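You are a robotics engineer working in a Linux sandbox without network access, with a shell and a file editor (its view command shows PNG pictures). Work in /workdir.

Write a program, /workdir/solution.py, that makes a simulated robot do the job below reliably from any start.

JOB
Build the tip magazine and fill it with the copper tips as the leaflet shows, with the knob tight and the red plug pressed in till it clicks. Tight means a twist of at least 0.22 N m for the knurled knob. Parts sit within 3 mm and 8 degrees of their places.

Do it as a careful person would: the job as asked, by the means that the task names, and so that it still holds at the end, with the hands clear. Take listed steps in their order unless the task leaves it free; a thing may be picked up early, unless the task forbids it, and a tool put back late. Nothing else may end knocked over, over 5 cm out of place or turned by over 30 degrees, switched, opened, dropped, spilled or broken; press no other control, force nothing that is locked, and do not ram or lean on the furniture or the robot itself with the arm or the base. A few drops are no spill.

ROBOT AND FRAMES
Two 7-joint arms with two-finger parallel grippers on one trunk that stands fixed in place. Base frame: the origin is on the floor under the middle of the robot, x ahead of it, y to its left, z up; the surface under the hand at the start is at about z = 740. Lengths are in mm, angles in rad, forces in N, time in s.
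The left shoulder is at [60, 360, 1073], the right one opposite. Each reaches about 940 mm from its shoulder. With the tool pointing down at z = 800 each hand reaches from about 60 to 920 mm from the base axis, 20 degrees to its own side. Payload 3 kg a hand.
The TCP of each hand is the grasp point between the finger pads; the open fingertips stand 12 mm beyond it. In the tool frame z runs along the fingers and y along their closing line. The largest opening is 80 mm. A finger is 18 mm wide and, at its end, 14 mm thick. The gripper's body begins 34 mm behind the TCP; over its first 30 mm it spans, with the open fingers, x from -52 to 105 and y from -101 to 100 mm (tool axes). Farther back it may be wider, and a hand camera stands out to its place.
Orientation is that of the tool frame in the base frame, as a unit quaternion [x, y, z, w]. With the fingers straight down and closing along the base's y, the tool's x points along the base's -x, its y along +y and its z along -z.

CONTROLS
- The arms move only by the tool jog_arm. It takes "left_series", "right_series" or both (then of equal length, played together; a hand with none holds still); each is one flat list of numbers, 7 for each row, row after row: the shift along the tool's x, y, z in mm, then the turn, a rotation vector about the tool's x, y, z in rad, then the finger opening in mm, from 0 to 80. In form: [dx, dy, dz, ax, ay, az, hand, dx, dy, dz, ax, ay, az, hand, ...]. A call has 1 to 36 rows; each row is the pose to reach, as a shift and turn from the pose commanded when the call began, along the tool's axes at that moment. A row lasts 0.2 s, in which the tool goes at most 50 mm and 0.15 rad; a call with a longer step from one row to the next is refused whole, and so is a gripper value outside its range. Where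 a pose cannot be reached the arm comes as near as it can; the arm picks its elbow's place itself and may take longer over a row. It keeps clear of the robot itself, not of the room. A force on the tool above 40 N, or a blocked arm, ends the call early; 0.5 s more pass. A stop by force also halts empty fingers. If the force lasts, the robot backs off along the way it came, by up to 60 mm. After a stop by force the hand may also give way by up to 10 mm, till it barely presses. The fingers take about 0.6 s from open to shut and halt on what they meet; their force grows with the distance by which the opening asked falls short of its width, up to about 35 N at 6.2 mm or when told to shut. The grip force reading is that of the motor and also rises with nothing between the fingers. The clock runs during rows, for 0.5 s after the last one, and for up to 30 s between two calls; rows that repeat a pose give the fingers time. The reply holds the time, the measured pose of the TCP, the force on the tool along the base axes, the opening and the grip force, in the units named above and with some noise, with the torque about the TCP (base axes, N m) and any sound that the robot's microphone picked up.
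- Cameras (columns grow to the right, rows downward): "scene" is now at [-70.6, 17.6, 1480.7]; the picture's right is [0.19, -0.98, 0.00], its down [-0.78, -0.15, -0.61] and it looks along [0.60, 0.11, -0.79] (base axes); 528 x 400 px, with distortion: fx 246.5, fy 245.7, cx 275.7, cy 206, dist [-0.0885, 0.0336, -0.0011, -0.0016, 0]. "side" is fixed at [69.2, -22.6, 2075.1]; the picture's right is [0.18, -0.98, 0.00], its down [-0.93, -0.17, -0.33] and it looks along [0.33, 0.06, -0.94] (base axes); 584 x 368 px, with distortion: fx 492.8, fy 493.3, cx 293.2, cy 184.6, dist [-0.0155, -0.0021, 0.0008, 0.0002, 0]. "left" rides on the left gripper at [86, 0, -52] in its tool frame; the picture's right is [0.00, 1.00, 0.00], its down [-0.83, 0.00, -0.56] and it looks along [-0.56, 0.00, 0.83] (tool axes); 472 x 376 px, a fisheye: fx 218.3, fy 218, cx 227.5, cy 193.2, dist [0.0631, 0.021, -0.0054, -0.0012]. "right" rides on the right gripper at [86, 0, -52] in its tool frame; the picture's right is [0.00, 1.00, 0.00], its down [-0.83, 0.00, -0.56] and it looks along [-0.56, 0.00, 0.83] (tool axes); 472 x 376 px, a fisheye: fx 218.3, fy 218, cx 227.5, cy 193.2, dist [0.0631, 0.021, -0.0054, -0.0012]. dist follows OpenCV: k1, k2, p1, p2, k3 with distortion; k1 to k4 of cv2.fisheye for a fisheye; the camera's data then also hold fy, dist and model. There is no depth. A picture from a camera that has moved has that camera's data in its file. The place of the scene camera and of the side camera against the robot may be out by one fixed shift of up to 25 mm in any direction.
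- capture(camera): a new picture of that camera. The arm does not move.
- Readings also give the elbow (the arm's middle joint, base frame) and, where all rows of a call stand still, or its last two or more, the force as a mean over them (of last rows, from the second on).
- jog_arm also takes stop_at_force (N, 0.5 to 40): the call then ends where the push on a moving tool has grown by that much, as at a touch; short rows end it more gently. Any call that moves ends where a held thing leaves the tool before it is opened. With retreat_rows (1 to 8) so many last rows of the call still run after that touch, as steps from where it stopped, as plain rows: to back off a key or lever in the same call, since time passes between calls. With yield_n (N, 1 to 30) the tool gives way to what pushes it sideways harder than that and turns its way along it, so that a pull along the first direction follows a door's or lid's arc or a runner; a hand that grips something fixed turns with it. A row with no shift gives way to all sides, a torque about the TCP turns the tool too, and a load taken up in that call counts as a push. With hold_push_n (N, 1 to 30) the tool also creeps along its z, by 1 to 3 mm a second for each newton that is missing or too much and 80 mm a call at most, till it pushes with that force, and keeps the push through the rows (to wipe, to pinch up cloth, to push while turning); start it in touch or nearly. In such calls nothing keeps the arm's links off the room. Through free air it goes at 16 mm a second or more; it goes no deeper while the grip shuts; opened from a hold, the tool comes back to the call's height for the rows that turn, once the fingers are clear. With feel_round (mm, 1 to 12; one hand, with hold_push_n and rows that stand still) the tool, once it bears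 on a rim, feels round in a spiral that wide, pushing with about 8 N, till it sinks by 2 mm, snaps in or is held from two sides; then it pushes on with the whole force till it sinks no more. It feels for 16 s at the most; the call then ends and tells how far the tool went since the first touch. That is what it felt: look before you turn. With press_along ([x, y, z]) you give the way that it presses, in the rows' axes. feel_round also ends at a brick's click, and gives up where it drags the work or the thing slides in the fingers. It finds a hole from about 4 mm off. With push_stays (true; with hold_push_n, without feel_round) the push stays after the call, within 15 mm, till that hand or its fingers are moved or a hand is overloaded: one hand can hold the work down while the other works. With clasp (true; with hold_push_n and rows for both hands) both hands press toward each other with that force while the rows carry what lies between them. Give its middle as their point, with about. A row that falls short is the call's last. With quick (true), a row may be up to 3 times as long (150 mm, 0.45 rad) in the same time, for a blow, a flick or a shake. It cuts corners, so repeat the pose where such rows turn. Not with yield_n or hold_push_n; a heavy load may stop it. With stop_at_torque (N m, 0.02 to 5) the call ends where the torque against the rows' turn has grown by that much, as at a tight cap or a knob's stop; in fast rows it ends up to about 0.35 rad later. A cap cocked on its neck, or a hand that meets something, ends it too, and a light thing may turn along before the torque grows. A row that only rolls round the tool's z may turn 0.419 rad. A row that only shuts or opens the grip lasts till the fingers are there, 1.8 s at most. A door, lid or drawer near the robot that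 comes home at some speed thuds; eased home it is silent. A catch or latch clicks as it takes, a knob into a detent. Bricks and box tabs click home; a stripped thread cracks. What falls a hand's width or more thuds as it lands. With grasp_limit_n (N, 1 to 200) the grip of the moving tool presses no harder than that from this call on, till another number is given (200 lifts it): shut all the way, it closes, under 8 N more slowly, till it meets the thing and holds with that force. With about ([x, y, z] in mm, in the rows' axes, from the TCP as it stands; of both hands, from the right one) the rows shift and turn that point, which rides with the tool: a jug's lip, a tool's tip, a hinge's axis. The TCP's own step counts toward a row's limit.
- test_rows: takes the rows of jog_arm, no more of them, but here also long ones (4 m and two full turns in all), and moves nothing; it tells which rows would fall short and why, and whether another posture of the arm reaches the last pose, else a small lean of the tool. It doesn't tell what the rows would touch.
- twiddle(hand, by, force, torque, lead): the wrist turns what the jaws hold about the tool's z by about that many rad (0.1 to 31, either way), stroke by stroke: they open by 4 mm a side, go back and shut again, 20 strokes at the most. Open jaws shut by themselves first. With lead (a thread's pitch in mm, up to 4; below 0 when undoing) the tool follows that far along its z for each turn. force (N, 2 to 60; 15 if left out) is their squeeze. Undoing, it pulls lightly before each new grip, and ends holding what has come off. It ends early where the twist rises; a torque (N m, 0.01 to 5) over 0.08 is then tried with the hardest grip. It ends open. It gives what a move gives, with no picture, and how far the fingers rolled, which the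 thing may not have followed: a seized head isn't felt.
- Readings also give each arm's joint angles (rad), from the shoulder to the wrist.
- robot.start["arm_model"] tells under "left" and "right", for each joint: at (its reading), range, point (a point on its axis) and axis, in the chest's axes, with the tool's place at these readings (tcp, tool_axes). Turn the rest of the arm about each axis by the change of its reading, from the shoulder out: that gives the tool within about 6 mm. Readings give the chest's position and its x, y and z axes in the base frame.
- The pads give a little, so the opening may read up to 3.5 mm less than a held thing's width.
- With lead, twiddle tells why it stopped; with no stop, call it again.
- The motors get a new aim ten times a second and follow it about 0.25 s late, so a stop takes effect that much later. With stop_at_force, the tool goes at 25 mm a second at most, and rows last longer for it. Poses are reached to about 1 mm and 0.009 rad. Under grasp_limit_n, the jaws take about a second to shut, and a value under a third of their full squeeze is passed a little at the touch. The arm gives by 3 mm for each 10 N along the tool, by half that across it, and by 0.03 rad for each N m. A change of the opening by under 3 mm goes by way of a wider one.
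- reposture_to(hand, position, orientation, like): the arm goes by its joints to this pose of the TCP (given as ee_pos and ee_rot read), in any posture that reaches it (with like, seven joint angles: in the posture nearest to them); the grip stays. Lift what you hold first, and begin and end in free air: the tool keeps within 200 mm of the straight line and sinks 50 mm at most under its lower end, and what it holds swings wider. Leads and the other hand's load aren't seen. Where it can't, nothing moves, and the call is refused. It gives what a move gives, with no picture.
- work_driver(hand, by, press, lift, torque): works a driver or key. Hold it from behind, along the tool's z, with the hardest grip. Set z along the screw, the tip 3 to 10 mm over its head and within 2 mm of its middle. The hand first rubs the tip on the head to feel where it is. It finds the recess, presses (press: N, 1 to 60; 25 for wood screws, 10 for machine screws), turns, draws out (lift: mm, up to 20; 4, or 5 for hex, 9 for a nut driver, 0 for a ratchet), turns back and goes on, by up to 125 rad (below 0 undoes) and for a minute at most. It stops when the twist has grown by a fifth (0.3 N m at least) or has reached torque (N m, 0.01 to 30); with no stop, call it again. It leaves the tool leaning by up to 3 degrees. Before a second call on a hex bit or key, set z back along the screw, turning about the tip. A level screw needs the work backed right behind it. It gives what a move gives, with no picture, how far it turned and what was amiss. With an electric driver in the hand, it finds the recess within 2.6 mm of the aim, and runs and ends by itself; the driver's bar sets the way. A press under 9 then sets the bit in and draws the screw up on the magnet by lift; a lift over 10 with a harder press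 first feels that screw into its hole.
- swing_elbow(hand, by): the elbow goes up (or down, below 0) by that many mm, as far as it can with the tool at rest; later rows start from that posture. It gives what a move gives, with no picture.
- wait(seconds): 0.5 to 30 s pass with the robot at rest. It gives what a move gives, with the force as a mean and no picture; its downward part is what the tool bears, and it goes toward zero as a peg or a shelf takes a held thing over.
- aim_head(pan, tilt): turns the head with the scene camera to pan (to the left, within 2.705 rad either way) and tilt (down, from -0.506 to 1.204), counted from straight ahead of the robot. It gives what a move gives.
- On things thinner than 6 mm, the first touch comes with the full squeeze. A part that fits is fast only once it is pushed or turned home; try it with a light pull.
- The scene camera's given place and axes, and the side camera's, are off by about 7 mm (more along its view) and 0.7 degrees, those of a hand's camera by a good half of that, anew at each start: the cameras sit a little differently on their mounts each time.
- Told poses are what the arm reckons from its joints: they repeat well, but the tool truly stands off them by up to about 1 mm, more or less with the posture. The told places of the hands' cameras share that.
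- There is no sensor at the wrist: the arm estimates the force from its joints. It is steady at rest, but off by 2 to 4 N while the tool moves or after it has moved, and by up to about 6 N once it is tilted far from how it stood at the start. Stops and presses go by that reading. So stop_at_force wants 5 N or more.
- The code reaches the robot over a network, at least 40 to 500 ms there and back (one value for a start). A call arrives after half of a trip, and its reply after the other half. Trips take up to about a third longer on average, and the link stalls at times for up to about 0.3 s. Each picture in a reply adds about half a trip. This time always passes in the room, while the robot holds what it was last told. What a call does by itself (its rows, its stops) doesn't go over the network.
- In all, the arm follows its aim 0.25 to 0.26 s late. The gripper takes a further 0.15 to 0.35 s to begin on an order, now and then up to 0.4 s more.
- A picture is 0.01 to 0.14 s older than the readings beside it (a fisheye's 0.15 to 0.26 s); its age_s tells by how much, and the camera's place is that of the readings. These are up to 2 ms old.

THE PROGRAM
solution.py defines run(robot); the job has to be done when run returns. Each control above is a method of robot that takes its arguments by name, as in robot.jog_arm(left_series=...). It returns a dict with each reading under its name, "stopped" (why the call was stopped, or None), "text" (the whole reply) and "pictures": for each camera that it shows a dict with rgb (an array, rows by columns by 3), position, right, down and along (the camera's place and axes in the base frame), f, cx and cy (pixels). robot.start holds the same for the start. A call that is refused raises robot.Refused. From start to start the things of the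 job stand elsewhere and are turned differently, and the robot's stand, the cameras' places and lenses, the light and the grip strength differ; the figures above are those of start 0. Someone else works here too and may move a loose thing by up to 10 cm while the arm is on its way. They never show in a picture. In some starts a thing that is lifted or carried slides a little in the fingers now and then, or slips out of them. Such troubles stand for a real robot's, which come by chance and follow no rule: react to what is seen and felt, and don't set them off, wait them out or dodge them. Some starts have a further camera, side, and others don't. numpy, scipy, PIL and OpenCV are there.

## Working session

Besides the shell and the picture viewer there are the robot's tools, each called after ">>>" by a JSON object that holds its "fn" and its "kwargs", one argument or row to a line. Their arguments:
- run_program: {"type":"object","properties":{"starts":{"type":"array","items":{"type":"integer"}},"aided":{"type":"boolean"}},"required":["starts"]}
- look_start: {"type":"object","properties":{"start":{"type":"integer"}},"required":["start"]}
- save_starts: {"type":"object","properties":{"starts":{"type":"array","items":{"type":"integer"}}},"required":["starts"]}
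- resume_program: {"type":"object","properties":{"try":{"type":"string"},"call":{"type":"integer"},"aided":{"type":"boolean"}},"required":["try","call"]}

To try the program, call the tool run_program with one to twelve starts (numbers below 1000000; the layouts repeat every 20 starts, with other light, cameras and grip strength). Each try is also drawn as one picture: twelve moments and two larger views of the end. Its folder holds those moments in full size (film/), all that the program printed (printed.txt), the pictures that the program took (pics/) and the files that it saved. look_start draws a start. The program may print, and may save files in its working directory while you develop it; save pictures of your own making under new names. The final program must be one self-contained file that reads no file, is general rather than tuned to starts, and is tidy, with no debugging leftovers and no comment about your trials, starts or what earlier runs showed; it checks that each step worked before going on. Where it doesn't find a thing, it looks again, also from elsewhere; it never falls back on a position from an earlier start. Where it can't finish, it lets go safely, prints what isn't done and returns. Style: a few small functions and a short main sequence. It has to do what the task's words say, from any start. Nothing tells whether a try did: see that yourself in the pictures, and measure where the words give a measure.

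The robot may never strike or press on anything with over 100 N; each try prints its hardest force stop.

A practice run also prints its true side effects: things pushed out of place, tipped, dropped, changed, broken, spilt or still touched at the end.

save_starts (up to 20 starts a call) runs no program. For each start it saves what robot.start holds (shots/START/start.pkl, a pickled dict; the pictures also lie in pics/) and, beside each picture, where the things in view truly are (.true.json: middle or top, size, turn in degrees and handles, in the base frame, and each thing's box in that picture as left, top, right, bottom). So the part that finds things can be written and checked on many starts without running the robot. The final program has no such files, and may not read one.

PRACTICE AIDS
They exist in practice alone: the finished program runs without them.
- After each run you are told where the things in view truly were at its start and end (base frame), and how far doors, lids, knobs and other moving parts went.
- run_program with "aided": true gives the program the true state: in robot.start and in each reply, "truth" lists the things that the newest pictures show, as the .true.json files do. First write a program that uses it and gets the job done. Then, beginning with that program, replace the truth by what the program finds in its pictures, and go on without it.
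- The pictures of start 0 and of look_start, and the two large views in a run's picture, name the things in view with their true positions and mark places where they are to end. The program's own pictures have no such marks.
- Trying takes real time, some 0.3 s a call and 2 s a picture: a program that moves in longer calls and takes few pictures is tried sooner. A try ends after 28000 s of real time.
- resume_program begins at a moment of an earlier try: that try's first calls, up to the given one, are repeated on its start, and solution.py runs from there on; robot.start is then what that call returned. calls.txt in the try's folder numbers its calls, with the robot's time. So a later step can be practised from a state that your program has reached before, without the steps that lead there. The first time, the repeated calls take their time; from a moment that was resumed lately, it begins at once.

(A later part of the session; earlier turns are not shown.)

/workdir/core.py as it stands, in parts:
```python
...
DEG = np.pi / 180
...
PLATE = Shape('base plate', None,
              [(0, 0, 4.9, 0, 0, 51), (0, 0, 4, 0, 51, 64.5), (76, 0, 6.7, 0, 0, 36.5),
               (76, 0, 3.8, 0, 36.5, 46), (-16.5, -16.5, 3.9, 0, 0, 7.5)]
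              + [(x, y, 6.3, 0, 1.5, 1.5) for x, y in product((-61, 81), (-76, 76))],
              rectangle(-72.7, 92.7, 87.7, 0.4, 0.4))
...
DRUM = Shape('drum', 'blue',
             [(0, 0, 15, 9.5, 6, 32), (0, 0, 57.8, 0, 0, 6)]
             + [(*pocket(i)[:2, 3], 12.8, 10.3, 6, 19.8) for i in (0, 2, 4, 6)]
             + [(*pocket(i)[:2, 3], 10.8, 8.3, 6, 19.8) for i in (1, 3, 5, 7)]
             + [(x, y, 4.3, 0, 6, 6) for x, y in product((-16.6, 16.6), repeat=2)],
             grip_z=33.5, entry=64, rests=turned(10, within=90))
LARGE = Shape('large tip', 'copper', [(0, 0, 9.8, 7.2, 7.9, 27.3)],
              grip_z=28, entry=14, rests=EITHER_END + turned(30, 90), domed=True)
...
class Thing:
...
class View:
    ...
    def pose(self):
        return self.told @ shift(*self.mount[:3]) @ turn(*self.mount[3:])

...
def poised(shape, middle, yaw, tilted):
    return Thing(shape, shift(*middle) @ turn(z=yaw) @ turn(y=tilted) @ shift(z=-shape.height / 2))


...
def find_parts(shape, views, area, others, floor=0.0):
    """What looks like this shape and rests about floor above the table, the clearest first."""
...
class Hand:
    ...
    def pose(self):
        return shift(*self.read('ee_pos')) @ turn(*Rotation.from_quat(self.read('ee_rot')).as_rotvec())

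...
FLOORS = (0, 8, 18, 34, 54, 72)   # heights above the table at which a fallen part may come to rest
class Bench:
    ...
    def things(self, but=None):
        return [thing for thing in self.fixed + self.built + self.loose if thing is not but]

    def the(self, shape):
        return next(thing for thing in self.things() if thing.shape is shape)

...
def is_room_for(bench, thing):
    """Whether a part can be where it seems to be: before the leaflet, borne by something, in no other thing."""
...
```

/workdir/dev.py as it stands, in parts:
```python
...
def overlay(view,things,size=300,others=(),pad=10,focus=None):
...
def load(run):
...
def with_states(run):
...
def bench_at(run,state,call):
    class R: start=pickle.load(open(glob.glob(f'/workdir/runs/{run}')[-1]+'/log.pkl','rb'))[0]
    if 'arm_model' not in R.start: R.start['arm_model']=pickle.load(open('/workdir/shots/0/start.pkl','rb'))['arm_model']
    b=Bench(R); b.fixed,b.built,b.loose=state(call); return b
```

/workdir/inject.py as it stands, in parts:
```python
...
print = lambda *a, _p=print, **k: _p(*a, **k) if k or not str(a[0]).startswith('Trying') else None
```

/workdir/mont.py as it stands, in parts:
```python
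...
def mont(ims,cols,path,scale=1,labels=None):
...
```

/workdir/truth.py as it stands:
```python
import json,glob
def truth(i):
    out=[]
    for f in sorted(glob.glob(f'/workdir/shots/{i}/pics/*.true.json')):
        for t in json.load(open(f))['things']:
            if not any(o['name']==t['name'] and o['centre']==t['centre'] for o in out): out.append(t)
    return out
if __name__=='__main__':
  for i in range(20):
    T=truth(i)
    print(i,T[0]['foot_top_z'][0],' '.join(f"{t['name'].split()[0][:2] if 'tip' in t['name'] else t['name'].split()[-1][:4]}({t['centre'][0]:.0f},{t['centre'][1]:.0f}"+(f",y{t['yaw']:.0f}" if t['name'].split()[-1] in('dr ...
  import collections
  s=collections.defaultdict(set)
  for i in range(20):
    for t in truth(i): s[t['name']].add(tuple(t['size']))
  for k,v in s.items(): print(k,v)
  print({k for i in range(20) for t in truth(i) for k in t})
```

```bash
cd /workdir && cat src/g_work.py dev.py ev.py ed.py; ls runs | tail -30
```

```text
# ---------------------------------------------------------------- the work

THREAD = 7.5    # how far the knob is above its seat when its thread takes
TIGHT = 0.3     # the least twist, in N m, that counts as tight; 0.22 is asked for


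def inspect(bench, move):
    """Looks at the part from just above it and plans anew by what is seen; returns the move and the view."""
    hand, part = move.hand, move.part
    travel(bench, hand, shift(z=65) @ move.grasp, width_at(part, move.grasp) + GAP)
    view = hand.look()
    seen = identify([Thing(part.shape, part.pose)] + guesses_at(part.shape, part.foot), [view], bench.near(part))
    note('hover', seen)
    if seen.quality < seen.least_quality or seen.shape is not part.shape:
        raise Trouble(f'the {part.shape.name} is not where it was')
    part.pose = seen.pose
    return plan(bench, [part]), view


def pick(bench, move, view):
    """Takes the part, after measuring it once more between the fingers."""
    hand, part, width = move.hand, move.part, width_at(move.part, move.grasp)
    travel(bench, hand, shift(z=25) @ move.grasp, width + GAP)
    if not hand.move(move.grasp, rest=2, stop_at_force=6):
        hand.barred.append(move.grasp)
        raise Trouble(f'the fingers met something beside the {part.shape.name}')
    expected, close_view = part.pose, hand.look()
    support = fit(part, [close_view], LEVEL, (6, 4, 3, 2), bench.near(part))
    fit(part, [view, close_view], LEVEL, (4, 3, 2), bench.near(part))
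    note('low', share(support), (part.pose - expected)[:3, 3])
    if share(support) < 0.35 or apart(part.pose, expected) > 3.5:
        raise Trouble(f'the {part.shape.name} is not between the fingers')
    hand.move(opening=0, rest=2)
    note('shut', hand.read('grip_width'), width)
    if not 0.5 * width < hand.read('grip_width') < width + 3:
        hand.move(opening=width + GAP, rest=3)
        raise Trouble(f'the fingers missed the {part.shape.name}')
    hand.held = squared(Thing(part.shape, inv(hand.pose) @ part.pose))
    bench.loose.remove(part)


def squared(held):
    """A part, given in the tool frame, once the shut fingers have squared and centred it."""
    axis = held.pose[:3, 2]
    new_axis = axis * ((0, 1, 0) if abs(axis[1]) > 0.7 else (1, 0, 1))
    held.pose = turn(*np.cross(axis, new_axis / norm(new_axis))) @ held.pose
    return Thing(held.shape, shift(y=-held.middle[1]) @ held.pose)


def measure_held(hand, view):
    """Finds how the held part lies in the fingers now, and returns it as a thing in the room."""
    shape, guesses = hand.held.shape, []
    for slid, pitch, yaw in product((0, 5), (0, -8, 8), (0, -4, 4, -8, 8) if shape.flat else (0,)):
        guess = Thing(shape, hand.pose @ shift(z=slid) @ turn(0, pitch * DEG, yaw * DEG) @ hand.held.pose)
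        guess.quality = share(fit(guess, [view], IN_FINGERS, (9, 6, 4, 3, 2), frame=hand.pose))
        guesses.append(guess)
    part = max(guesses, key=lambda guess: guess.quality)
    note('held', part.quality, (inv(hand.pose) @ part.pose @ inv(hand.held.pose))[:3, 3], rotvec(inv(hand.pose) @ part.pose @ inv(hand.held.pose)) / DEG)
    hand.held.pose = inv(hand.pose) @ part.pose
    return part


def let_go(hand):
    """Opens a little and goes up; returns the part as it was left."""
    part, hand.held = hand.load, None
    if hand.opening == 0:
        hand.move(opening=hand.read('grip_width') + 6, rest=3)
    hand.move(shift(z=25) @ hand.aim, shift(z=60) @ hand.aim, step=15, rest=2)
    return part


def level_lean(held, lean):
    """The lean near this one at which the axis of a held part is upright or level."""
    x, y, z = (tool_pose((0, 0, 0), 0, lean) @ held.pose)[:3, 2]
    return np.clip(lean - wrap(np.arctan2(x, z), np.pi / 2) * (abs(y) < 0.7), *FLIP)


def set_down(bench, hand, pose):
    """Sets the held part on the table with the tool at about this pose."""
    travel(bench, hand, shift(z=20) @ pose)
    measure_held(hand, hand.look())
    x, y, _, yaw, lean, _ = hand.coordinates(pose)
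    pose = put_on((x, y, TABLE), hand.held, yaw, level_lean(hand.held, lean))
    hand.move(shift(z=12) @ pose, pose, step=3, stop_at_force=5)
    part = let_go(hand)
    note('left', part)
    tilted = min((rest[1] * DEG for rest in part.shape.rests), key=lambda t: abs(t - tilt(part.pose)))
    yaw = bearing(part.pose[:, 2 if tilted else 0])
    bench.loose.append(resting(part.shape, (*part.middle[:2], TABLE), yaw, tilted))


def aim_at_seat(bench, move, place):
    """Brings the held part over its seat and measures both; returns the tool's pose for the part at home."""
    hand, base = move.hand, move.base
    travel(bench, hand, shift(z=hand.held.shape.entry + 14) @ base.pose @ place @ inv(hand.held.pose))
    view = hand.look()
    part = measure_held(hand, view)
    before = base.pose
    support = fit(base, [view], LEVEL, (6, 4, 3, 2), bench.near(base) + [part])
    note('base', share(support), (base.pose - before)[:3, 3], base.pose[2, 3], view.belies(part))
    if share(support) < 0.35:
        raise Trouble(f'the {base.shape.name} is not seen clearly')
    home = base.pose @ place @ inv(hand.held.pose)
    if part.quality < 0.35 or clearance(home, hand_boxes(part.shape.width + 4), bench.cloud()) < -1:
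        raise Trouble(f'the {part.shape.name} has shifted in the fingers')
    return home


def insert(bench, move, place):
    """Lowers the held part into its seat, feeling for the hole where it catches; returns whether it got there."""
    hand, shape = move.hand, move.part.shape
    home = shift(z=THREAD * (shape is KNOB)) @ aim_at_seat(bench, move, place)
    hand.move(shift(z=shape.entry + 5) @ home, step=10, rest=1)
    for _ in range(3):
        hand.move(home, step=3, stop_at_force=6)
        note('down', (hand.pose - home)[:3, 3], hand.read('force'))
        if hand.pose[2, 3] - home[2, 3] > 3:
            hand.move(rest=3, hold_push_n=8, feel_round=3)
            note('feel', (hand.pose - home)[:3, 3])
        if hand.pose[2, 3] - home[2, 3] < 3:
            return True
    return False


def screw_down(hand, goal):
    """Turns the knob, which rests on the thread, until it is tight; returns whether it is."""
    for _ in range(5):
        hand.do('twiddle', hand=hand.side, by=17, torque=0.4, lead=1.25)
        hand.opening, why = float(hand.read('grip_width')), hand.reply['stopped'] or ''
        note('twiddle', (hand.load.pose - goal)[:3, 3], extra(hand))
        if 'torque asked for' in why or any(float(twist) >= TIGHT for twist in re.findall(r'(\d+\.\d+) N m', why)):
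            return True
        hand.move(shift(z=-np.clip(hand.load.pose[2, 3] - goal[2, 3], -3, 3)) @ hand.aim)
    return False


def press_in(hand):
    """Presses the plug down, harder each time, until it clicks; returns whether it did."""
    for options in ({'hold_push_n': 14}, {'hold_push_n': 20, 'feel_round': 2}, {'hold_push_n': 28}):
        if 'snap' not in hand.heard:
            hand.move(rest=8, **options)
            note('push', hand.pose[:3, 3], extra(hand))
    return 'snap' in hand.heard


def find_seated(bench, shape, base, place, views):
    """The part in its seat on the base, or None if the views do not show it there."""
    part = Thing(shape, base.pose @ place)
    fit(base, views, LEVEL, others=bench.near(base) + [part])
    part.quality = share(fit(part, views, LEVEL, (8, 5, 3, 2), bench.near(part)))
    note('set', part.quality, (part.pose - base.pose @ place)[:3, 3], [view.belies(part) for view in views])
    return part if part.quality > 0.45 and norm((part.pose - base.pose @ place)[:3, 3]) < 2.5 else None


def seat(bench, move):
    """Puts the held part into its seat, fastens it, lets go and checks that it sits."""
    hand, shape, base = move.hand, move.part.shape, move.base
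    hand.heard, place = '', inv(base.pose) @ move.goal
    on_thread = shape is KNOB and apart(move.part.pose, move.goal) < 4
    if not (on_thread or insert(bench, move, place) or insert(bench, move, place)):
        raise Trouble(f'the {shape.name} does not go in')
    fast = screw_down(hand, move.goal) if shape is KNOB else press_in(hand) if shape is PLUG else True
    let_go(hand)
    part = fast and (find_seated(bench, shape, base, place, [hand.look()])
                     or find_seated(bench, shape, base, place, look_around(bench, hand, base.middle)))
    if not part:
        raise Trouble(f'the {shape.name} does not sit fast')
    bench.built.append(part)


def free_hands(bench):
    """Sets down on the table what the hands still hold."""
    for hand in (hand for hand in bench.hands if hand.held):
        points, lean = bench.cloud(), level_lean(hand.held, hand.coordinates(hand.pose)[4])
        poses = [put_on(spot, hand.held, bearing(spot - hand.shoulder), lean)
                 for spot in free_spots(bench, hand.load, points)]
        set_down(bench, hand, max(poses, key=lambda pose: min(ease(hand, pose, 60, points), 2)))


def advance(bench, shape):
    """Makes one move toward getting a part of this shape into its seat."""
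    if not (move := plan(bench, [part for part in bench.loose if part.shape is shape])):
        bench.forget(*[part.middle for part in bench.loose if part.shape is shape], bench.the(PLATE).middle)
        raise Trouble(f'no {shape.name} can be taken')
    hand, part = move.hand, move.part
    try:
        move, view = inspect(bench, move)
        if move and move.hand is hand:
            pick(bench, move, view)
            if move.base:
                seat(bench, move)
            else:
                set_down(bench, hand, move.goal @ inv(part.pose) @ move.grasp)
    except Trouble:
        bench.forget(hand.pose[:3, 3], part.middle)
        raise


def mount(bench, shape):
    """Gets one more part of this shape into its seat, by as many moves as it takes."""
    count = len(bench.built)
    for _ in range(14):
        try:
            free_hands(bench)
            if bench.clues:
                search(bench)
            advance(bench, shape)
        except Trouble as trouble:
            note('TROUBLE', trouble)
            print(f'Trying again, since {trouble}.')
        if len(bench.built) > count:
            return
    raise Trouble(f'the {shape.name} could not be put in')


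def withdraw(bench):
    """Leaves the hands empty and clear of the work."""
    with suppress(Trouble):
        free_hands(bench)
    for hand in bench.hands:
        with suppress(Trouble):
            park(hand)


def run(robot):
    bench = Bench(robot)
    try:
        survey(bench)
        for shape in ORDER:
            mount(bench, shape)
        print('The magazine is built and filled, the knob is tight and the plug has clicked in.')
    except Trouble as trouble:
        print(f'Stopped, since {trouble}. Not fitted:', ', '.join(shape.name for shape in ORDER[len(bench.built):]))
    withdraw(bench)
import glob,pickle,json,time,os,sys
os.environ['OMP_NUM_THREADS']='1'; os.environ['OPENBLAS_NUM_THREADS']='1'
open('/workdir/core.py','w').write(''.join(open(f).read() for f in sorted(glob.glob('/workdir/src/[a-z]_*.py'))))
import core
from core import *
core.note=print
Thing.__repr__ = lambda t: f'{t.shape.name} q{t.quality:.2f} {t.middle.round(1)} t{tilt(t.pose)/DEG:.0f}' + (f' b{bearing(t.pose[:,2])/DEG:.0f}' if tilt(t.pose) > .03 else '')
from mont import mont
from truth import truth
np.set_printoptions(precision=2,suppress=True,linewidth=170)
def told(r,s):
    T=shift(*r[s+'_ee_pos']); T[:3,:3]=Rotation.from_quat(r[s+'_ee_rot']).as_matrix(); return T
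def overlay(view,things,size=300,others=(),pad=10,focus=None):
    qs=[]
    for t in things:
        P,_=t.shape.outline(apply(inv(t.pose),view.eye)); P=apply(t.pose,P); q=view.pixels(P); s=view.sees(P,[o for o in list(others)+list(things) if o is not t]); qs.append(q[s] if s.any() else q[:1])
    q=np.vstack(qs); f=q if focus is None else qs[focus]
    lo=np.clip(f.min(0)-pad,0,[440,350]).astype(int); hi=np.clip(f.max(0)+pad,lo+20,[472,376]).astype(int); S=size/max(hi-lo)
    im=cv2.resize(view.lens['rgb'][lo[1]:hi[1],lo[0]:hi[0]],None,fx=S,fy=S,interpolation=cv2.INTER_CUBIC)
    im=(255*(im/255)**.7).astype(np.uint8)
    for k,qq in enumerate(qs):
      for u in qq: cv2.circle(im,tuple((((u-lo+.5)*S-.5)*8).astype(int)),5,[(0,255,0),(255,255,0),(0,255,255),(255,0,255)][k%4],-1,cv2.LINE_AA,3)
    return im
import re
def load(run):
    d=glob.glob(f'/workdir/runs/{run}')[-1]; start,log=pickle.load(open(d+'/log.pkl','rb'))
    mounts={'left':np.zeros(6),'right':np.zeros(6)}; last=start; views=[]
    for i,(name,kw,r) in enumerate(log):
        if 'left_ee_pos' in r: last=r
        if name=='capture' and kw['camera'] in mounts:
            s=kw['camera']
            if 'rgb' not in r['pictures'][s]: r['pictures'][s]['rgb']=cv2.imread(sorted(glob.glob(f'{d}/pics/*.png'),key=lambda f:int(f.split('/')[-1].split('_')[0]))[len(glob.glob(f'{d}/pics/000*.png'))+len(views)])[...,::-1].copy()
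            v=View(r['pictures'][s],told(last,s),last[s+'_grip_width'],mounts[s]); v.side=s; v.truth=r.get('truth'); v.call=i+1; views.append(v)
    return views,log,mounts
def survey_views(run):
    V,log,M=load(run); V=V[:14]
    plate=find_fixture(PLATE,V[:1],0,14) or find_fixture(PLATE,V[1:2],0,14); plate.pose[2,3]=754
    for vs in(V[4:9],V[9:14]): fit_mount(plate,vs)
    T=[]
    for v in V:
        for t in v.truth or []:
            if t not in T: T.append(t)
    return V,plate,T

NAME={'bronze bush':BUSH,'magazine drum':DRUM,'large copper tip':LARGE,'small copper tip':SMALL,'amber magazine cover':COVER,'knurled knob':KNOB,'dust plug':PLUG}
def versus(t,T):
    m=apply(t.pose,(12.5,0,8)) if t.shape is COVER else t.middle
    c=[x for x in T if x['name'] in NAME]
    if not c: return None,99
    b=min(c,key=lambda x:norm(np.array(x['centre'])-m)); return b,(m-b['centre'])[:2]

def calibrated(run):
    V,log,M=load(run)
    plate=find_fixture(PLATE,V[1:2],0,14) or find_fixture(PLATE,V[:1],0,14); plate.pose[2,3]=754
    for vs in (V[3:8],V[9:14]): fit_mount(plate,vs)
    return V,log,plate

SHAPES = {s.name: s for s in ORDER + [PLATE, RACK, LEAFLET]}
def with_states(run):
    V,log,M=load(run); d=glob.glob(f'/workdir/runs/{run}')[-1]
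    S=pickle.load(open(d+'/states.pkl','rb'))
    for s,h in zip(('left','right'),S[min(S)][1]): M[s][:]=h[0]
    def state(call):
        k=max(c for c in S if c<=call)
        return [[Thing(SHAPES[n],p.copy()) for n,p in l] for l in S[k][0]]
    return {v.call:v for v in V},log,state,[l.split() for l in open(d+'/notes.txt')]

def bench_at(run,state,call):
    class R: start=pickle.load(open(glob.glob(f'/workdir/runs/{run}')[-1]+'/log.pkl','rb'))[0]
    if 'arm_model' not in R.start: R.start['arm_model']=pickle.load(open('/workdir/shots/0/start.pkl','rb'))['arm_model']
    b=Bench(R); b.fixed,b.built,b.loose=state(call); return b
import sys,glob,re
import numpy as np
for d in [x for a in sys.argv[1:] for x in sorted(glob.glob(f'/workdir/runs/{a}*'))]:
    L=open(d+'/notes.txt').read().split('\n'); print('==',d.split('/')[-1]); prev=None; mins={}; cur=''
    for l in L:
        w=l.split()
        if len(w)<2: continue
        k=w[1]; show=k not in('hover','low','shut','held','base','down','set','plan','found','stock','STOP','push','twiddle')
        vec=[np.array(x.split(),float) for x in re.findall(r'\[([-\d. ]+)\]',l)]
        if k=='plan': show=w[2]!='seat_move' and prev!='hover'; cur=' '.join(w[4:6])
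        if k=='found': show=int(w[0])!=30 and int(w[0])!=31
        if k=='stock': show=not l.endswith('[]')
        if k=='STOP': show='as much as was' not in l and 'torque' not in l and 'sank' not in l
        if k in('low','held','base','set','hover'):
            q=float(w[2]) if k!='hover' else float(re.search(r' q([\d.]+)',l).group(1))
            mins[k]=min(mins.get(k,(9,)),(q,cur.split()[0]))
            if k=='held': show=abs(vec[0]).max()>2.5 or abs(vec[1]).max()>4
            elif k!='hover': show=abs(vec[0]).max()>(1.5 if k=='set' else 2.2)
        if k=='twiddle': show='torque' in l; l=re.sub(r"'t: [\d.]+', |'stopped.*",'',l)
        if k=='push': show='snap' not in l
        if k=='feel': l+=' '+cur
        if k in('left','real') or k=='feel' and abs(vec[0][2])<3 or k=='twiddle' and abs(vec[0][2])<3.5: show=k=='real'
        if k=='plan': l=l.split('->')[0].replace('_move','')
        if k=='stock': l=re.sub(r'\(.*\)','',l)
        if k=='TROUBLE' and 'slipped' in l and prev in('DROP','STOP'): show=False
        if show: print(l[:150])
        prev=k
    print('min',mins)
def sub(f,a,b):
    f=f if '/' in f or f.endswith('.py') else next(__import__('glob').iglob(f'/workdir/src/{f}_*.py'))
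    s=open(f).read(); assert s.count(a)==1,(f,a,s.count(a)); open(f,'w').write(s.replace(a,b))
007_start0
007_start3
008_start8
009_start1
009_start10
009_start11
009_start16
009_start18
009_start3
010_start1
010_start11
010_start16
010_start3
011_start0
012_start12
012_start2
012_start5
012_start6
012_start7
012_start9
013_start12
013_start2
013_start3
013_start5
013_start6
014_start12
014_start13
014_start14
014_start15
014_start3
```

```bash
cd /workdir && python3 ev.py 014_start13 014_start14 | cut -c1-140
```

```text
== 014_start13
40 DROP bronze bush [ -0.43  -0.62 112.8 ]
48 stock  ['bronze bush']
54 stock  ['bronze bush']
58 stock  ['bronze bush']
65 found bronze bush q0.59 [573.6 166.7 767.4] t2 b54
70 low 0.54 [-0.23  1.03  2.71]
101 DROP large tip [ -0.31 -42.69  71.56]
110 found large tip q0.48 [579.4  42.1 749.5] t91 b108
131 DROP large tip [ -0.41 -43.29  70.26]
140 found large tip q0.35 [572.3  69.1 749.7] t90 b170
153 plan shift right large tip q0.35 [572.3  69.1 749.7] t90 b170 
159 TROUBLE the fingers met something beside the large tip
166 found large tip q0.58 [586.3  31.9 750.8] t89 b138
166 found large tip q0.55 [571.6  65.7 750.3] t89 b155
166 plan shift left large tip q0.58 [586.3  31.9 750.8] t89 b138 
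173 DROP large tip [-122.61 -201.59   55.56]
182 found large tip q0.64 [477.  -16.  749.5] t89 b-146
182 found large tip q0.53 [574.3  70.1 746.6] t90 b-30
182 plan shift right large tip q0.64 [477.  -16.  749.5] t89 b-146 
193 plan flip right large tip q0.00 [376.6 -69.  749.7] t90 b-96 
217 TROUBLE no large tip can be taken
225 found large tip q0.63 [571.5  65.6 751.1] t89 b155
225 plan shift left large tip q0.63 [571.5  65.6 751.1] t89 b155 
228 TROUBLE no large tip can be taken
234 found large tip q0.59 [571.7  65.8 749.7] t90 b158
234 plan shift left large tip q0.59 [571.7  65.8 749.7] t90 b158 
237 TROUBLE no large tip can be taken
243 found large tip q0.63 [571.5  65.4 750.1] t89 b156
243 plan shift left large tip q0.63 [571.5  65.4 750.1] t89 b156 
246 TROUBLE no large tip can be taken
252 found large tip q0.59 [571.5  65.5 750.6] t89 b155
252 plan shift left large tip q0.59 [571.5  65.5 750.6] t89 b155 
257 TROUBLE the fingers met something beside the large tip
263 found large tip q0.55 [571.5  65.7 750.6] t89 b155
263 TROUBLE no large tip can be taken
269 found large tip q0.57 [571.5  65.8 750.7] t89 b156
269 plan shift left large tip q0.57 [571.5  65.8 750.7] t89 b156 
271 TROUBLE no large tip can be taken
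277 found large tip q0.64 [571.6  65.5 750.2] t89 b156
277 plan shift left large tip q0.64 [571.6  65.5 750.2] t89 b156 
279 TROUBLE no large tip can be taken
285 found large tip q0.52 [571.5  65.5 749.7] t90 b156
285 plan shift left large tip q0.52 [571.5  65.5 749.7] t90 b156 
289 real 727 cpu 180
min {'hover': (0.4, 'large'), 'low': (0.54, 'bronze'), 'held': (0.63, 'drum'), 'base': (0.69, 'large'), 'set': (0.7, 'drum')}
== 014_start14
32 found drum q0.58 [576.9 261.6 756. ] t0
32 found cover q0.48 [769.7 305.4 748. ] t0
32 found bronze bush q0.50 [736.6 147.4 758. ] t0
32 found large tip q0.64 [ 720.4 -153.8  753.6] t0
32 found large tip q0.63 [500.8 -10.5 753.6] t0
32 found small tip q0.61 [446.4 -55.9 752.7] t0
32 found small tip q0.57 [495.4  73.5 752.6] t0
32 found small tip q0.56 [ 517.1 -116.1  752.6] t0
32 found large tip q0.52 [ 667.3 -232.4  753.6] t0
32 found large tip q0.47 [435.4 -99.2 753.6] t0
32 found small tip q0.46 [ 483.5 -214.3  752.6] t0
32 found red plug q0.78 [718.2 -99.5 750.3] t0
32 found knob q0.64 [ 428.8 -276.7  749.5] t0
55 DROP drum [ -0.91  -0.14 130.48]
63 stock  ['drum']
69 stock  ['drum']
73 stock  ['drum']
80 stock  ['drum']
84 stock  ['drum']
88 stock  ['drum']
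92 stock  ['drum']
92 TROUBLE no drum can be taken
102 stock  ['drum']
106 stock  ['drum']
110 stock  ['drum']
114 stock  ['drum']
118 stock  ['drum']
118 TROUBLE no drum can be taken
126 found drum q0.30 [ 608.1 -577.6  770.2] t15 b-92
130 TROUBLE the drum is not where it was
136 found drum q0.41 [623.9 -12.8 818. ] t7 b69
138 TROUBLE the drum is not where it was
144 stock  ['drum']
148 stock  ['drum']
155 stock  ['drum']
159 stock  ['drum']
163 stock  ['drum']
167 stock  ['drum']
167 TROUBLE no drum can be taken
176 found drum q0.32 [ 494.3 -575.5  770.4] t15 b-91
180 TROUBLE the drum is not where it was
186 stock  ['drum']
190 stock  ['drum']
197 stock  ['drum']
201 stock  ['drum']
205 stock  ['drum']
209 stock  ['drum']
209 TROUBLE no drum can be taken
219 stock  ['drum']
223 stock  ['drum']
227 stock  ['drum']
231 stock  ['drum']
235 stock  ['drum']
235 TROUBLE no drum can be taken
243 found drum q0.30 [ 555.  -581.1  769. ] t15 b-90
247 TROUBLE the drum is not where it was
253 stock  ['drum']
257 stock  ['drum']
264 stock  ['drum']
268 stock  ['drum']
272 stock  ['drum']
276 stock  ['drum']
276 TROUBLE no drum can be taken
285 found drum q0.31 [ 519.8 -566.1  773.4] t15 b-89
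289 TROUBLE the drum is not where it was
295 found drum q0.48 [581.8  68.8 774.1] t13 b81
298 TROUBLE the drum is not where it was
304 stock  ['drum']
308 stock  ['drum']
315 stock  ['drum']
319 stock  ['drum']
323 stock  ['drum']
327 stock  ['drum']
327 TROUBLE no drum can be taken
331 real 927 cpu 236
min {'hover': (0.0, 'drum'), 'low': (0.66, 'drum'), 'held': (0.71, 'bronze'), 'base': (0.72, 'bronze'), 'set': (0.87, 'bronze')}
```

```bash
cd /workdir && cat mont.py && cat > t5.py <<'E'
from dev import *
V,log,state,notes=with_states('014_start13')
print([c for c in V if 150<c<170 or 248<c<265])
for c in (157,158,159,255,256,257):
    n,kw,r=log[c-1]; print(c,n,r.get('stopped'),r.get('left_ee_pos'),r.get('right_ee_pos'),r.get('left_force'),r.get('right_force'),r.get('left_grip_width'))
ims=[]
for c in [c for c in V if 152<c<167 or 252<c<264]:
    f,b,l=state(c); t=min(l,key=lambda t:norm(t.middle-(572,66,750)))
    ims.append(overlay(V[c],[Thing(LARGE,poised(LARGE,(571.5,65.6,750),156*DEG,90*DEG).pose),f[0]],330,pad=45,focus=0))
mont(ims,4,'v/a.png')
E
python3 t5.py; grep -n -E "^(15[3-9]|25[2-7]) " runs/014_start13/notes.txt
```

```text
import pickle,sys,cv2,numpy as np
def mont(ims,cols,path,scale=1,labels=None):
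    o=[]
    for i,im in enumerate(ims):
        im=cv2.resize(np.ascontiguousarray(im),None,fx=scale,fy=scale,interpolation=cv2.INTER_CUBIC)
        if im.ndim==2: im=np.dstack([im]*3)
        im=np.clip(im,0,255).astype(np.uint8)
        if labels: cv2.putText(im,str(labels[i]),(3,14),0,0.45,(255,255,0),1)
        o.append(im)
    h=max(i.shape[0] for i in o); w=max(i.shape[1] for i in o)
    o=[np.pad(i,((0,h-i.shape[0]),(0,w-i.shape[1]),(0,0))) for i in o]
    while len(o)%cols: o.append(np.zeros_like(o[0]))
    cv2.imwrite(path,np.vstack([np.hstack(o[r:r+cols]) for r in range(0,len(o),cols)])[...,::-1])
[153, 157, 162, 164, 166, 168, 250, 252, 255, 259, 261, 263]
157 capture None None None None None None
158 jog_arm None [399.2, 539.8, 1000.0] [572.0, 70.8, 779.8] [1.7, -0.6, 1.4] [-1.3, -0.3, -1.9] 24.5
159 jog_arm stopped in row 1 (right hand): the force on the tool changed by as much as was asked; the commanded pose now lies on the row's line, as far along as the tool got [399.2, 539.8, 1000.0] [572.7, 71.3, 766.8] [0.0, -0.1, -0.5] [-1.1, -0.5, 1.3] 24.5
255 capture None None None None None None
256 jog_arm None [570.0, 60.6, 780.8] [400.9, -539.3, 1000.4] [-0.9, 1.2, -0.1] [-0.2, -2.1, -0.7] 35.7
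257 jog_arm stopped in row 1 (left hand): the force on the tool changed by as much as was asked; the commanded pose now lies on the row's line, as far along as the tool got [570.4, 60.5, 766.3] [400.7, -539.4, 1000.4] [0.3, 0.1, 1.5] [-0.9, -1.6, -0.7] 35.7
83:153 set 0.87 [-0.16  0.15  0.23] [False]
84:153 plan shift_move right large tip q0.35 [572.3  69.1 749.7] t90 b170 -> [369.03 -58.64 749.73]
85:157 hover large tip q0.49 [571.5  71.4 749.7] t90 b178
86:157 plan shift_move right large tip q0.35 [571.5  71.4 749.7] t90 b178 -> [373.34 -56.1  749.73]
87:159 STOP row 1 (right hand): the force on the tool changed by as much as was asked
88:159 TROUBLE the fingers met something beside the large tip
141:252 found large tip q0.59 [571.5  65.5 750.6] t89 b155
142:252 stock (0, 8, 18, 34, 54, 72) []
143:252 plan shift_move left large tip q0.59 [571.5  65.5 750.6] t89 b155 -> [368.46 -57.19 749.59]
144:255 hover large tip q0.63 [571.8  65.4 750.5] t90 b159
145:255 plan shift_move left large tip q0.59 [571.8  65.4 750.5] t90 b159 -> [368.46 -57.18 749.73]
146:257 STOP row 1 (left hand): the force on the tool changed by as much as was asked
147:257 TROUBLE the fingers met something beside the large tip
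```

View /workdir/v/a.png

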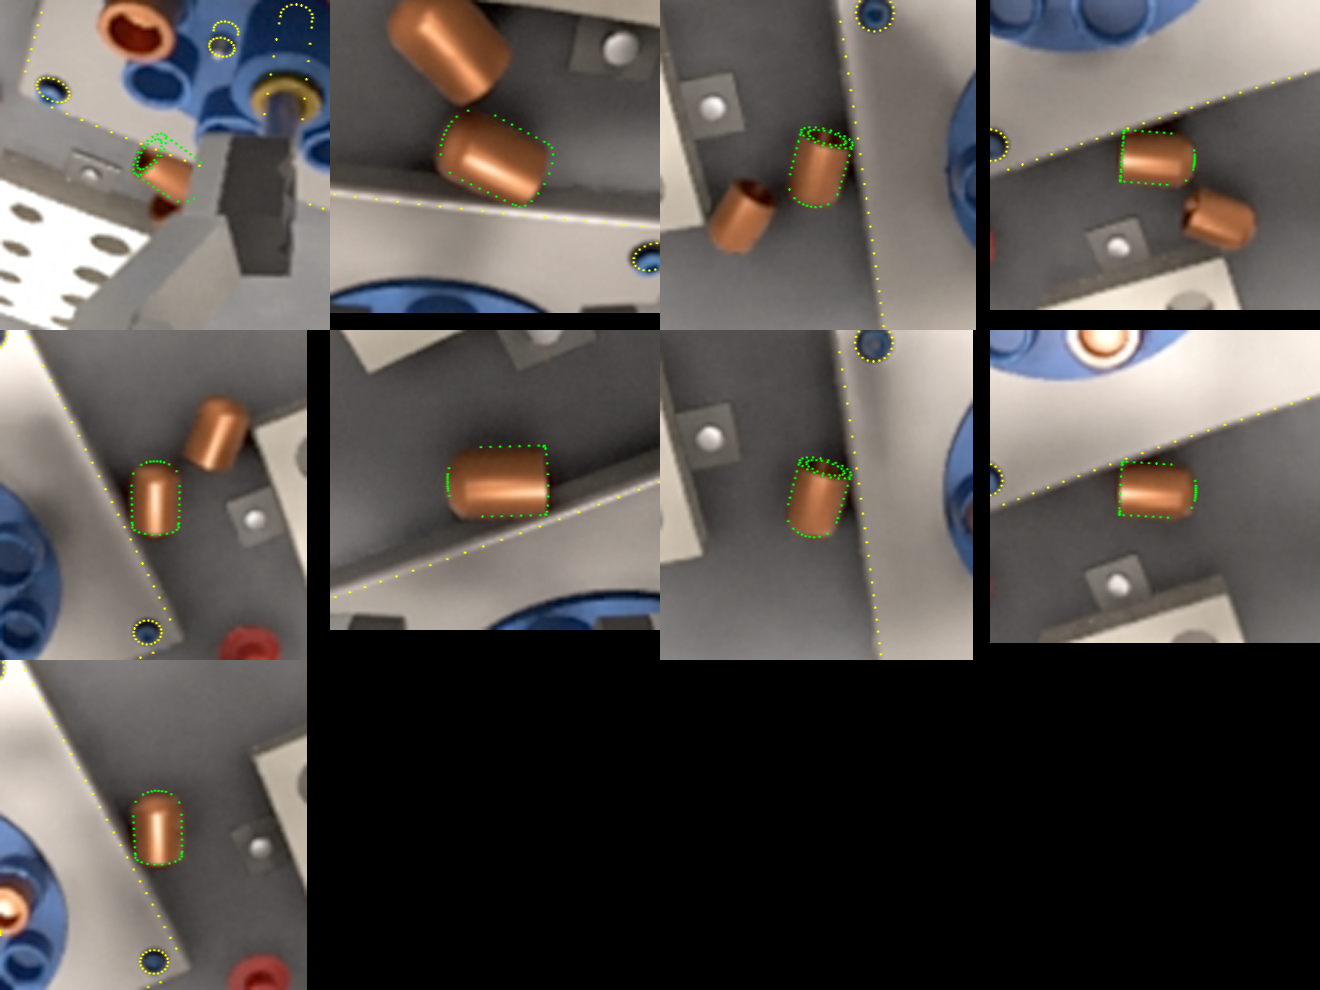

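```bash
cd /workdir && python3 - <<'E'
import json,glob
for f in glob.glob('shots/0/pics/*side*.true.json')+glob.glob('shots/0/*side*.true.json'):
    for t in json.load(open(f)) if isinstance(json.load(open(f)),list) else json.load(open(f))['things']: print({k:v for k,v in t.items() if k!='box'})
    break
E
cat > t5.py <<'E'
from dev import *
V,log,state,notes=with_states('014_start14')
cs=[c for c in V if 55<c<=73]; print(cs)
b=bench_at('014_start14',state,63)
vs=[V[c] for c in cs if c<=63]
x, y = b.the(PLATE).pose[:2, 3]; print(x,y)
others=[t for t in b.things() if t.shape.tubes]
F=[]
for fl in FLOORS:
    f=find_parts(DRUM,vs,(x - 350, x + 370, y - 620, y + 620),others,fl); print(fl,[(t,is_room_for(b,t)) for t in f]); F+=f
t=max(F,key=lambda t:t.quality)
mont([overlay(V[c],[t],400,pad=30) for c in cs[:6]],3,'v/a.png')
E
python3 t5.py
```

```text
{'name': 'bronze bush', 'centre': [439.0, 53.0, 758.0], 'size': [18.0, 17.0, 36.0], 'yaw': -79.0, 'tilt': 0, 'foot_top_z': [740.0, 776.0]}
{'name': 'magazine drum', 'centre': [454.0, 276.0, 756.0], 'size': [114.0, 114.0, 32.0], 'yaw': -177.0, 'tilt': 0, 'foot_top_z': [740.0, 772.0]}
{'name': 'large copper tip', 'centre': [408.0, -76.0, 753.0], 'size': [20.0, 20.0, 27.0], 'yaw': 74.0, 'tilt': 0, 'foot_top_z': [740.0, 767.0]}
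{'name': 'small copper tip', 'centre': [433.0, -158.0, 752.0], 'size': [16.0, 16.0, 25.0], 'yaw': -17.0, 'tilt': 0, 'foot_top_z': [740.0, 765.0]}
{'name': 'large copper tip', 'centre': [341.0, -91.0, 753.0], 'size': [20.0, 20.0, 27.0], 'yaw': -89.0, 'tilt': 0, 'foot_top_z': [740.0, 767.0]}
{'name': 'small copper tip', 'centre': [731.0, 49.0, 752.0], 'size': [16.0, 16.0, 25.0], 'yaw': 121.0, 'tilt': 0, 'foot_top_z': [740.0, 765.0]}
{'name': 'large copper tip', 'centre': [632.0, -129.0, 753.0], 'size': [20.0, 20.0, 27.0], 'yaw': -18.0, 'tilt': 0, 'foot_top_z': [740.0, 767.0]}
{'name': 'small copper tip', 'centre': [783.0, -197.0, 752.0], 'size': [16.0, 16.0, 25.0], 'yaw': 176.0, 'tilt': 0, 'foot_top_z': [740.0, 765.0]}
{'name': 'large copper tip', 'centre': [323.0, -158.0, 753.0], 'size': [20.0, 20.0, 27.0], 'yaw': 157.0, 'tilt': 0, 'foot_top_z': [740.0, 767.0]}
{'name': 'small copper tip', 'centre': [469.0, -37.0, 752.0], 'size': [16.0, 16.0, 25.0], 'yaw': -1.0, 'tilt': 0, 'foot_top_z': [740.0, 765.0]}
{'name': 'amber magazine cover', 'centre': [688.0, 308.0, 748.0], 'size': [118.0, 143.0, 16.0], 'yaw': -89.0, 'tilt': 0, 'foot_top_z': [740.0, 756.0]}
{'name': 'knurled knob', 'centre': [667.0, 195.0, 749.0], 'size': [34.0, 34.0, 19.0], 'yaw': 100.0, 'tilt': 0, 'foot_top_z': [740.0, 759.0]}
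{'name': 'dust plug', 'centre': [721.0, -4.0, 750.0], 'size': [30.0, 30.0, 21.0], 'yaw': 51.0, 'tilt': 0, 'foot_top_z': [740.0, 761.0]}
{'name': 'leaflet', 'centre': [880.0, 68.0, 873.0], 'size': [420.0, 193.0, 265.0], 'yaw': -92.0, 'tilt': 0, 'foot_top_z': [740.0, 1005.0]}
[59, 61, 63, 65, 67, 69, 71, 73]
628.1126305761098 19.741142156721786
0 [(drum q0.08 [592.2  97.  756. ] t0, np.False_)]
8 [(drum q0.31 [ 456.4 -606.8  761.5] t15 b-90, False), (drum q0.26 [ 834.4 -595.7  769. ] t16 b-92, True), (drum q0.19 [594.4  89.3 796.4] t0, True)]
18 [(drum q0.28 [ 621.7 -582.4  769.1] t15 b-92, True), (drum q0.19 [594.3  88.9 796.1] t1, True), (drum q0.19 [1000.3 -628.3  773.7] t6 b146, np.False_)]
34 [(drum q0.29 [ 620.4 -550.9  777.8] t15 b-92, np.False_), (drum q0.19 [594.4  89.1 796.4] t1, True), (drum q0.17 [ 952.  -563.4  793.5] t8 b127, np.False_)]
54 [(drum q0.21 [ 821.  -457.9  833.4] t5 b-142, np.False_), (drum q0.19 [594.3  88.9 796.3] t1, True), (drum q0.16 [ 656.  -516.5  792.5] t14 b-123, np.False_)]
72 [(drum q0.53 [ 649.8 -414.5  829.6] t15 b-92, np.False_), (drum q0.44 [ 759.8 -355.   854.4] t16 b-91, np.False_), (drum q0.20 [594.3  89.  796.4] t1, True)]
```

View /workdir/v/a.png

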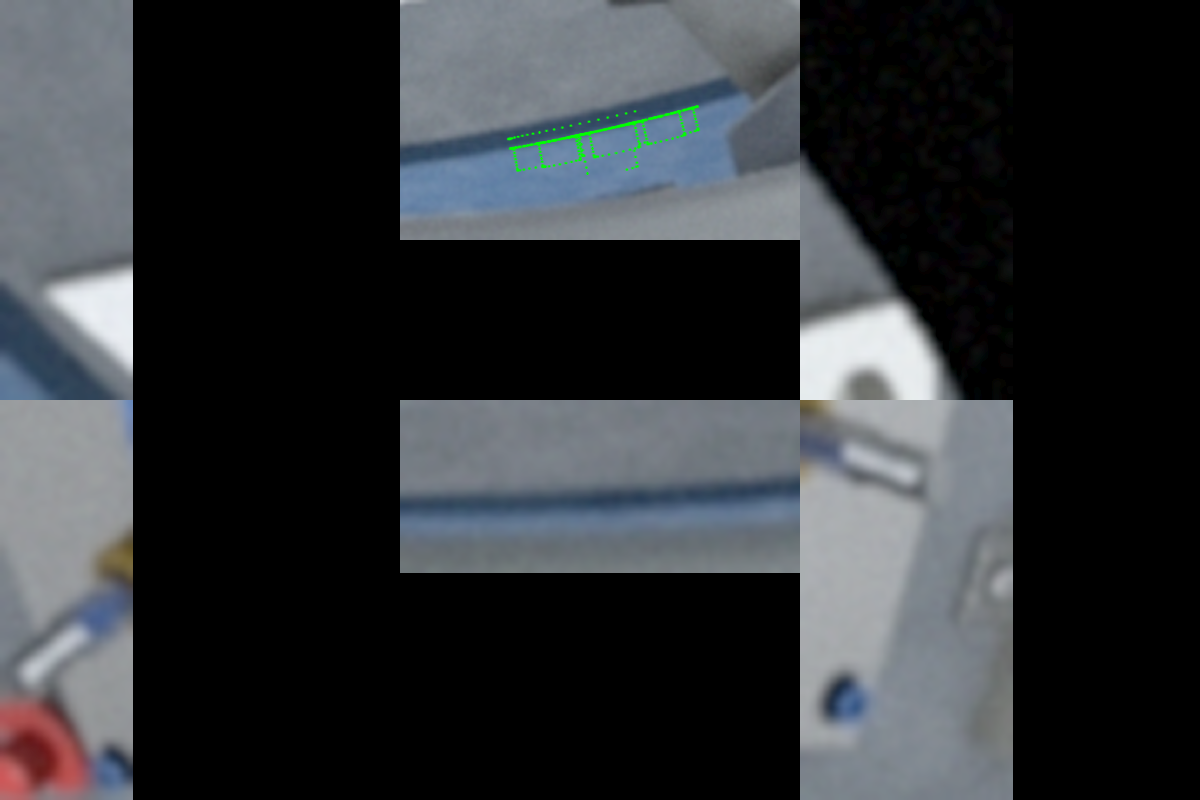

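```bash
cd /workdir && cat > t5.py <<'E'
from dev import *
V,log,state,notes=with_states('014_start14')
t=poised(DRUM,(594.4,89.2,770),0,np.pi)
mont([overlay(V[c],[t],400,pad=30) for c in (59,61,63)],3,'v/a.png')
E
python3 t5.py
```

```text
(no output)
```

View /workdir/v/a.png

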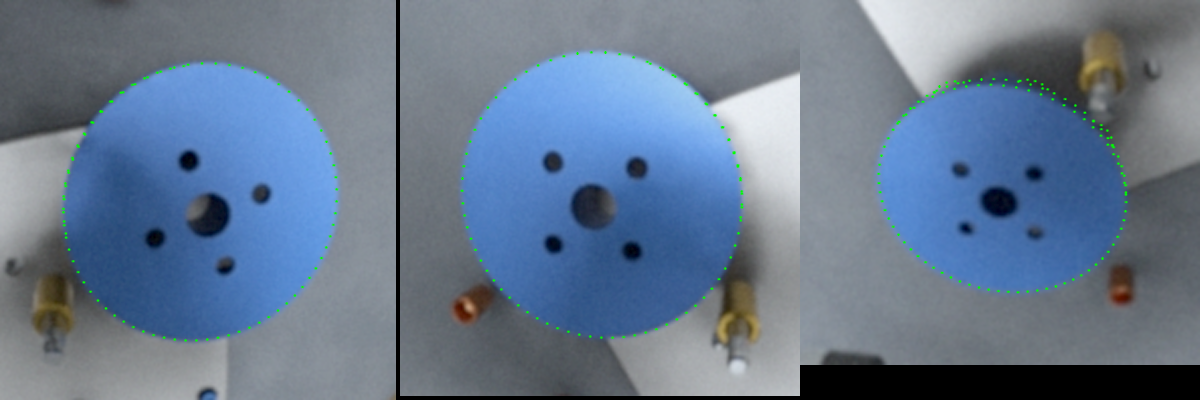

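```bash
cd /workdir && python3 ev.py 014_start3 014_start15 | cut -c1-130
```

```text
== 014_start3
53 DROP drum [ 20.79  12.4  121.27]
61 found drum q0.62 [584.6 149.4 769.9] t0
81 TROUBLE a part slipped out of the fingers
87 found large tip q0.62 [602.1 250.7 749.7] t90 b79
105 TROUBLE the large tip is not where it was
111 found large tip q0.68 [603.  251.1 750.2] t95 b78
111 stock  ['large tip']
115 stock  ['large tip']
122 found large tip q0.47 [535.9  70.6 771.8] t5 b161
149 plan flip left large tip q0.68 [603.  251.1 750.2] t95 b78 
158 held 0.95 [ 0.43  0.28 -0.88] [-0.17 11.33 -0.21]
250 DROP knob [ 14.12 -42.65 105.68]
259 found knob q0.84 [589.8  25.  800.4] t5 b-70
283 DROP red plug [ 29.88  20.06 116.83]
291 found red plug q0.53 [606.8  91.7 803.7] t1
299 held 0.58 [0.44 0.13 0.84] [ 0.07 -5.8   0.03]
306 real 846 cpu 95
min {'hover': (0.0, 'large'), 'low': (0.55, 'large'), 'held': (0.58, 'red'), 'base': (0.67, 'large'), 'set': (0.71, 'drum')}
== 014_start15
40 DROP bronze bush [  0.15  -0.2  130.7 ]
48 found bronze bush q0.48 [538.1  72.7 771.7] t1
69 DROP drum [  0.28   0.46 131.  ]
77 found drum q0.65 [564.9 123.  801.1] t37 b112
137 DROP large tip [ 73.89 -59.09 100.35]
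146 found large tip q0.63 [654.8 -90.4 755. ] t179 b0
146 plan flip right large tip q0.63 [654.8 -90.4 755. ] t179 b0 
156 held 0.9 [-1.74 -0.14  4.09] [ 0.22  1.79 -0.41]
159 plan flip right large tip q0.00 [ 608.7 -379.8  749.7] t90 b178 
211 TROUBLE the small tip is not where it was
217 found small tip q0.71 [676.5 -83.6 748.6] t89 b-50
232 plan flip right small tip q0.71 [676.5 -83.6 748.6] t89 b-50 
240 DROP small tip [ -47.31 -155.79   55.95]
248 found small tip q0.64 [ 567.5 -103.5  761.6] t137 b144
248 plan flip right small tip q0.64 [ 567.5 -103.5  761.6] t137 b144 
256 TROUBLE the fingers missed the small tip
262 found small tip q0.65 [ 567.3 -103.4  761.5] t131 b154
262 plan flip right small tip q0.65 [ 567.3 -103.4  761.5] t131 b154 
269 STOP row 1 (right hand): the force on the tool passed its limit at 40 N (the reading
270 TROUBLE the fingers missed the small tip
276 found small tip q0.34 [ 565.1 -108.9  773. ] t166 b71
276 plan flip right small tip q0.34 [ 565.1 -108.9  773. ] t166 b71 
278 TROUBLE the small tip is not where it was
284 found small tip q0.52 [ 565.5 -104.2  761.1] t144 b104
284 plan shift right small tip q0.52 [ 565.5 -104.2  761.1] t144 b104 
289 low 0.41 [ 2.91  0.21 -0.99]
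292 held 0.95 [ 0.2   0.17 -0.46] [-0.49 11.17 -0.86]
295 plan flip right small tip q0.00 [ 374.1 -114.4  752.6] t180 b127 
306 plan shift right small tip q0.00 [ 373.6 -115.3  747.7] t90 b-142 
317 plan flip right small tip q0.00 [ 378.2 -110.6  747.7] t90 b-81 
325 held 0.84 [-0.56  0.24  1.56] [-0.15  4.94 -0.25]
350 DROP cover [ 44.79  44.01 101.15]
358 found cover q0.70 [669.6 143.  766.7] t13 b-14
378 DROP knob [-30.84  51.4  100.38]
386 found knob q0.69 [763.8 -63.8 772.1] t143 b171
386 plan flip right knob q0.69 [763.8 -63.8 772.1] t143 b171 
390 TROUBLE the knob is not where it was
396 found knob q0.63 [587.1  59.9 809. ] t36 b124
396 plan flip left knob q0.63 [587.1  59.9 809. ] t36 b124 
400 TROUBLE the knob is not where it was
406 found knob q0.70 [536.5 127.7 771.7] t85 b-79
406 plan shift left knob q0.70 [536.5 127.7 771.7] t85 b-79 
417 plan flip right knob q0.00 [378.4 129.9 757. ] t90 b-48 
440 held 0.66 [-0.56  0.61  0.59] [ 0.23  4.09 -0.16]
465 real 1099 cpu 164
min {'hover': (0.07, 'small'), 'low': (0.36, 'small'), 'held': (0.33, 'knob'), 'base': (0.68, 'large'), 'set': (0.68, 'red')}
```

```bash
cd /workdir && awk '$1>=74 && $1<=150' runs/014_start3/notes.txt | grep -v STOP | cut -c1-140; grep -E "^3[01] found" runs/014_start3/notes.txt | grep large
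```

```text
74 set 0.71 [-0.15  0.32 -0.23] [False]
74 plan seat_move left large tip q0.56 [348.9  27.1 753.7] t0 -> [534.13  71.36 759.63]
76 hover large tip q0.64 [349.   27.4 753.6] t0
76 plan seat_move left large tip q0.56 [349.   27.4 753.6] t0 -> [534.13  71.36 759.63]
79 low 0.66 [ 0.24 -0.33 -0.34]
80 shut 18.8 19.6
81 TROUBLE a part slipped out of the fingers
87 found large tip q0.62 [602.1 250.7 749.7] t90 b79
87 stock (0, 8, 18, 34, 54, 72) []
87 plan seat_move right large tip q0.69 [459.7  -2.2 753.6] t0 -> [577.37  28.6  759.63]
91 hover large tip q0.66 [459.8  -2.6 753.6] t0
91 plan seat_move right large tip q0.69 [459.8  -2.6 753.6] t0 -> [577.37  28.6  759.63]
94 low 0.73 [ 0.16 -0.28  0.37]
95 shut 18.9 19.6
97 held 0.78 [ 0.18 -0.3  -0.46] [-0.24  1.26  0.04]
97 base 0.69 [ 1.11 -0.87  0.36] 753.98 False
99 down [ 0.39 -0.27  0.05] [0.4 0.3 0.5]
102 set 0.92 [ 0.31 -0.19  0.24] [np.False_]
102 plan seat_move left large tip q0.49 [599.3 201.8 753.6] t0 -> [535.15  71.2  759.59]
105 hover large tip q0.00 [601.5 200.9 753.6] t180 b28
105 TROUBLE the large tip is not where it was
111 found large tip q0.68 [603.  251.1 750.2] t95 b78
111 stock (0, 8, 18, 34, 54, 72) ['large tip']
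115 stock (0,) ['large tip']
122 found large tip q0.47 [535.9  70.6 771.8] t5 b161
122 stock (0, 8, 18, 34, 54, 72) []
122 plan seat_move left large tip q0.47 [535.9  70.6 771.8] t5 b161 -> [535.15  71.2  759.59]
124 hover large tip q0.49 [534.8  70.8 771.7] t0
124 plan seat_move left large tip q0.47 [534.8  70.8 771.7] t0 -> [535.15  71.2  759.59]
127 low 0.8 [-0.5   0.67  1.19]
128 shut 18.9 19.6
130 held 0.77 [ 0.54 -0.31 -0.09] [0.37 0.87 0.02]
130 base 0.71 [-0.97  1.03  0.08] 753.67 False
132 down [-0.38  0.48  0.43] [-0.5 -0.4 -0.7]
135 set 0.89 [0.06 0.6  0.19] [np.False_]
135 plan seat_move right large tip q0.61 [ 657.8 -265.2  753.6] t0 -> [576.76 115.43 759.61]
138 hover large tip q0.66 [ 658.3 -265.3  753.6] t0
138 plan seat_move right large tip q0.61 [ 658.3 -265.3  753.6] t0 -> [576.76 115.43 759.61]
141 low 0.75 [ 0.01 -0.27  0.2 ]
142 shut 18.6 19.6
144 held 0.82 [-0.42 -0.03 -0.06] [0.14 0.52 0.04]
144 base 0.71 [ 0.6  -1.21  0.16] 753.77 False
146 down [-0.31  0.04 -0.01] [0.7 0.1 1. ]
149 set 0.81 [-0.31 -0.37  0.05] [np.False_]
149 plan flip_move left large tip q0.68 [603.  251.1 750.2] t95 b78 -> [491.17 281.66 740.29]
30 found large tip q0.69 [459.7  -2.2 753.6] t0
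30 found large tip q0.61 [ 657.8 -265.2  753.6] t0
30 found large tip q0.56 [348.9  27.1 753.7] t0
30 found large tip q0.49 [599.3 201.8 753.6] t0
```

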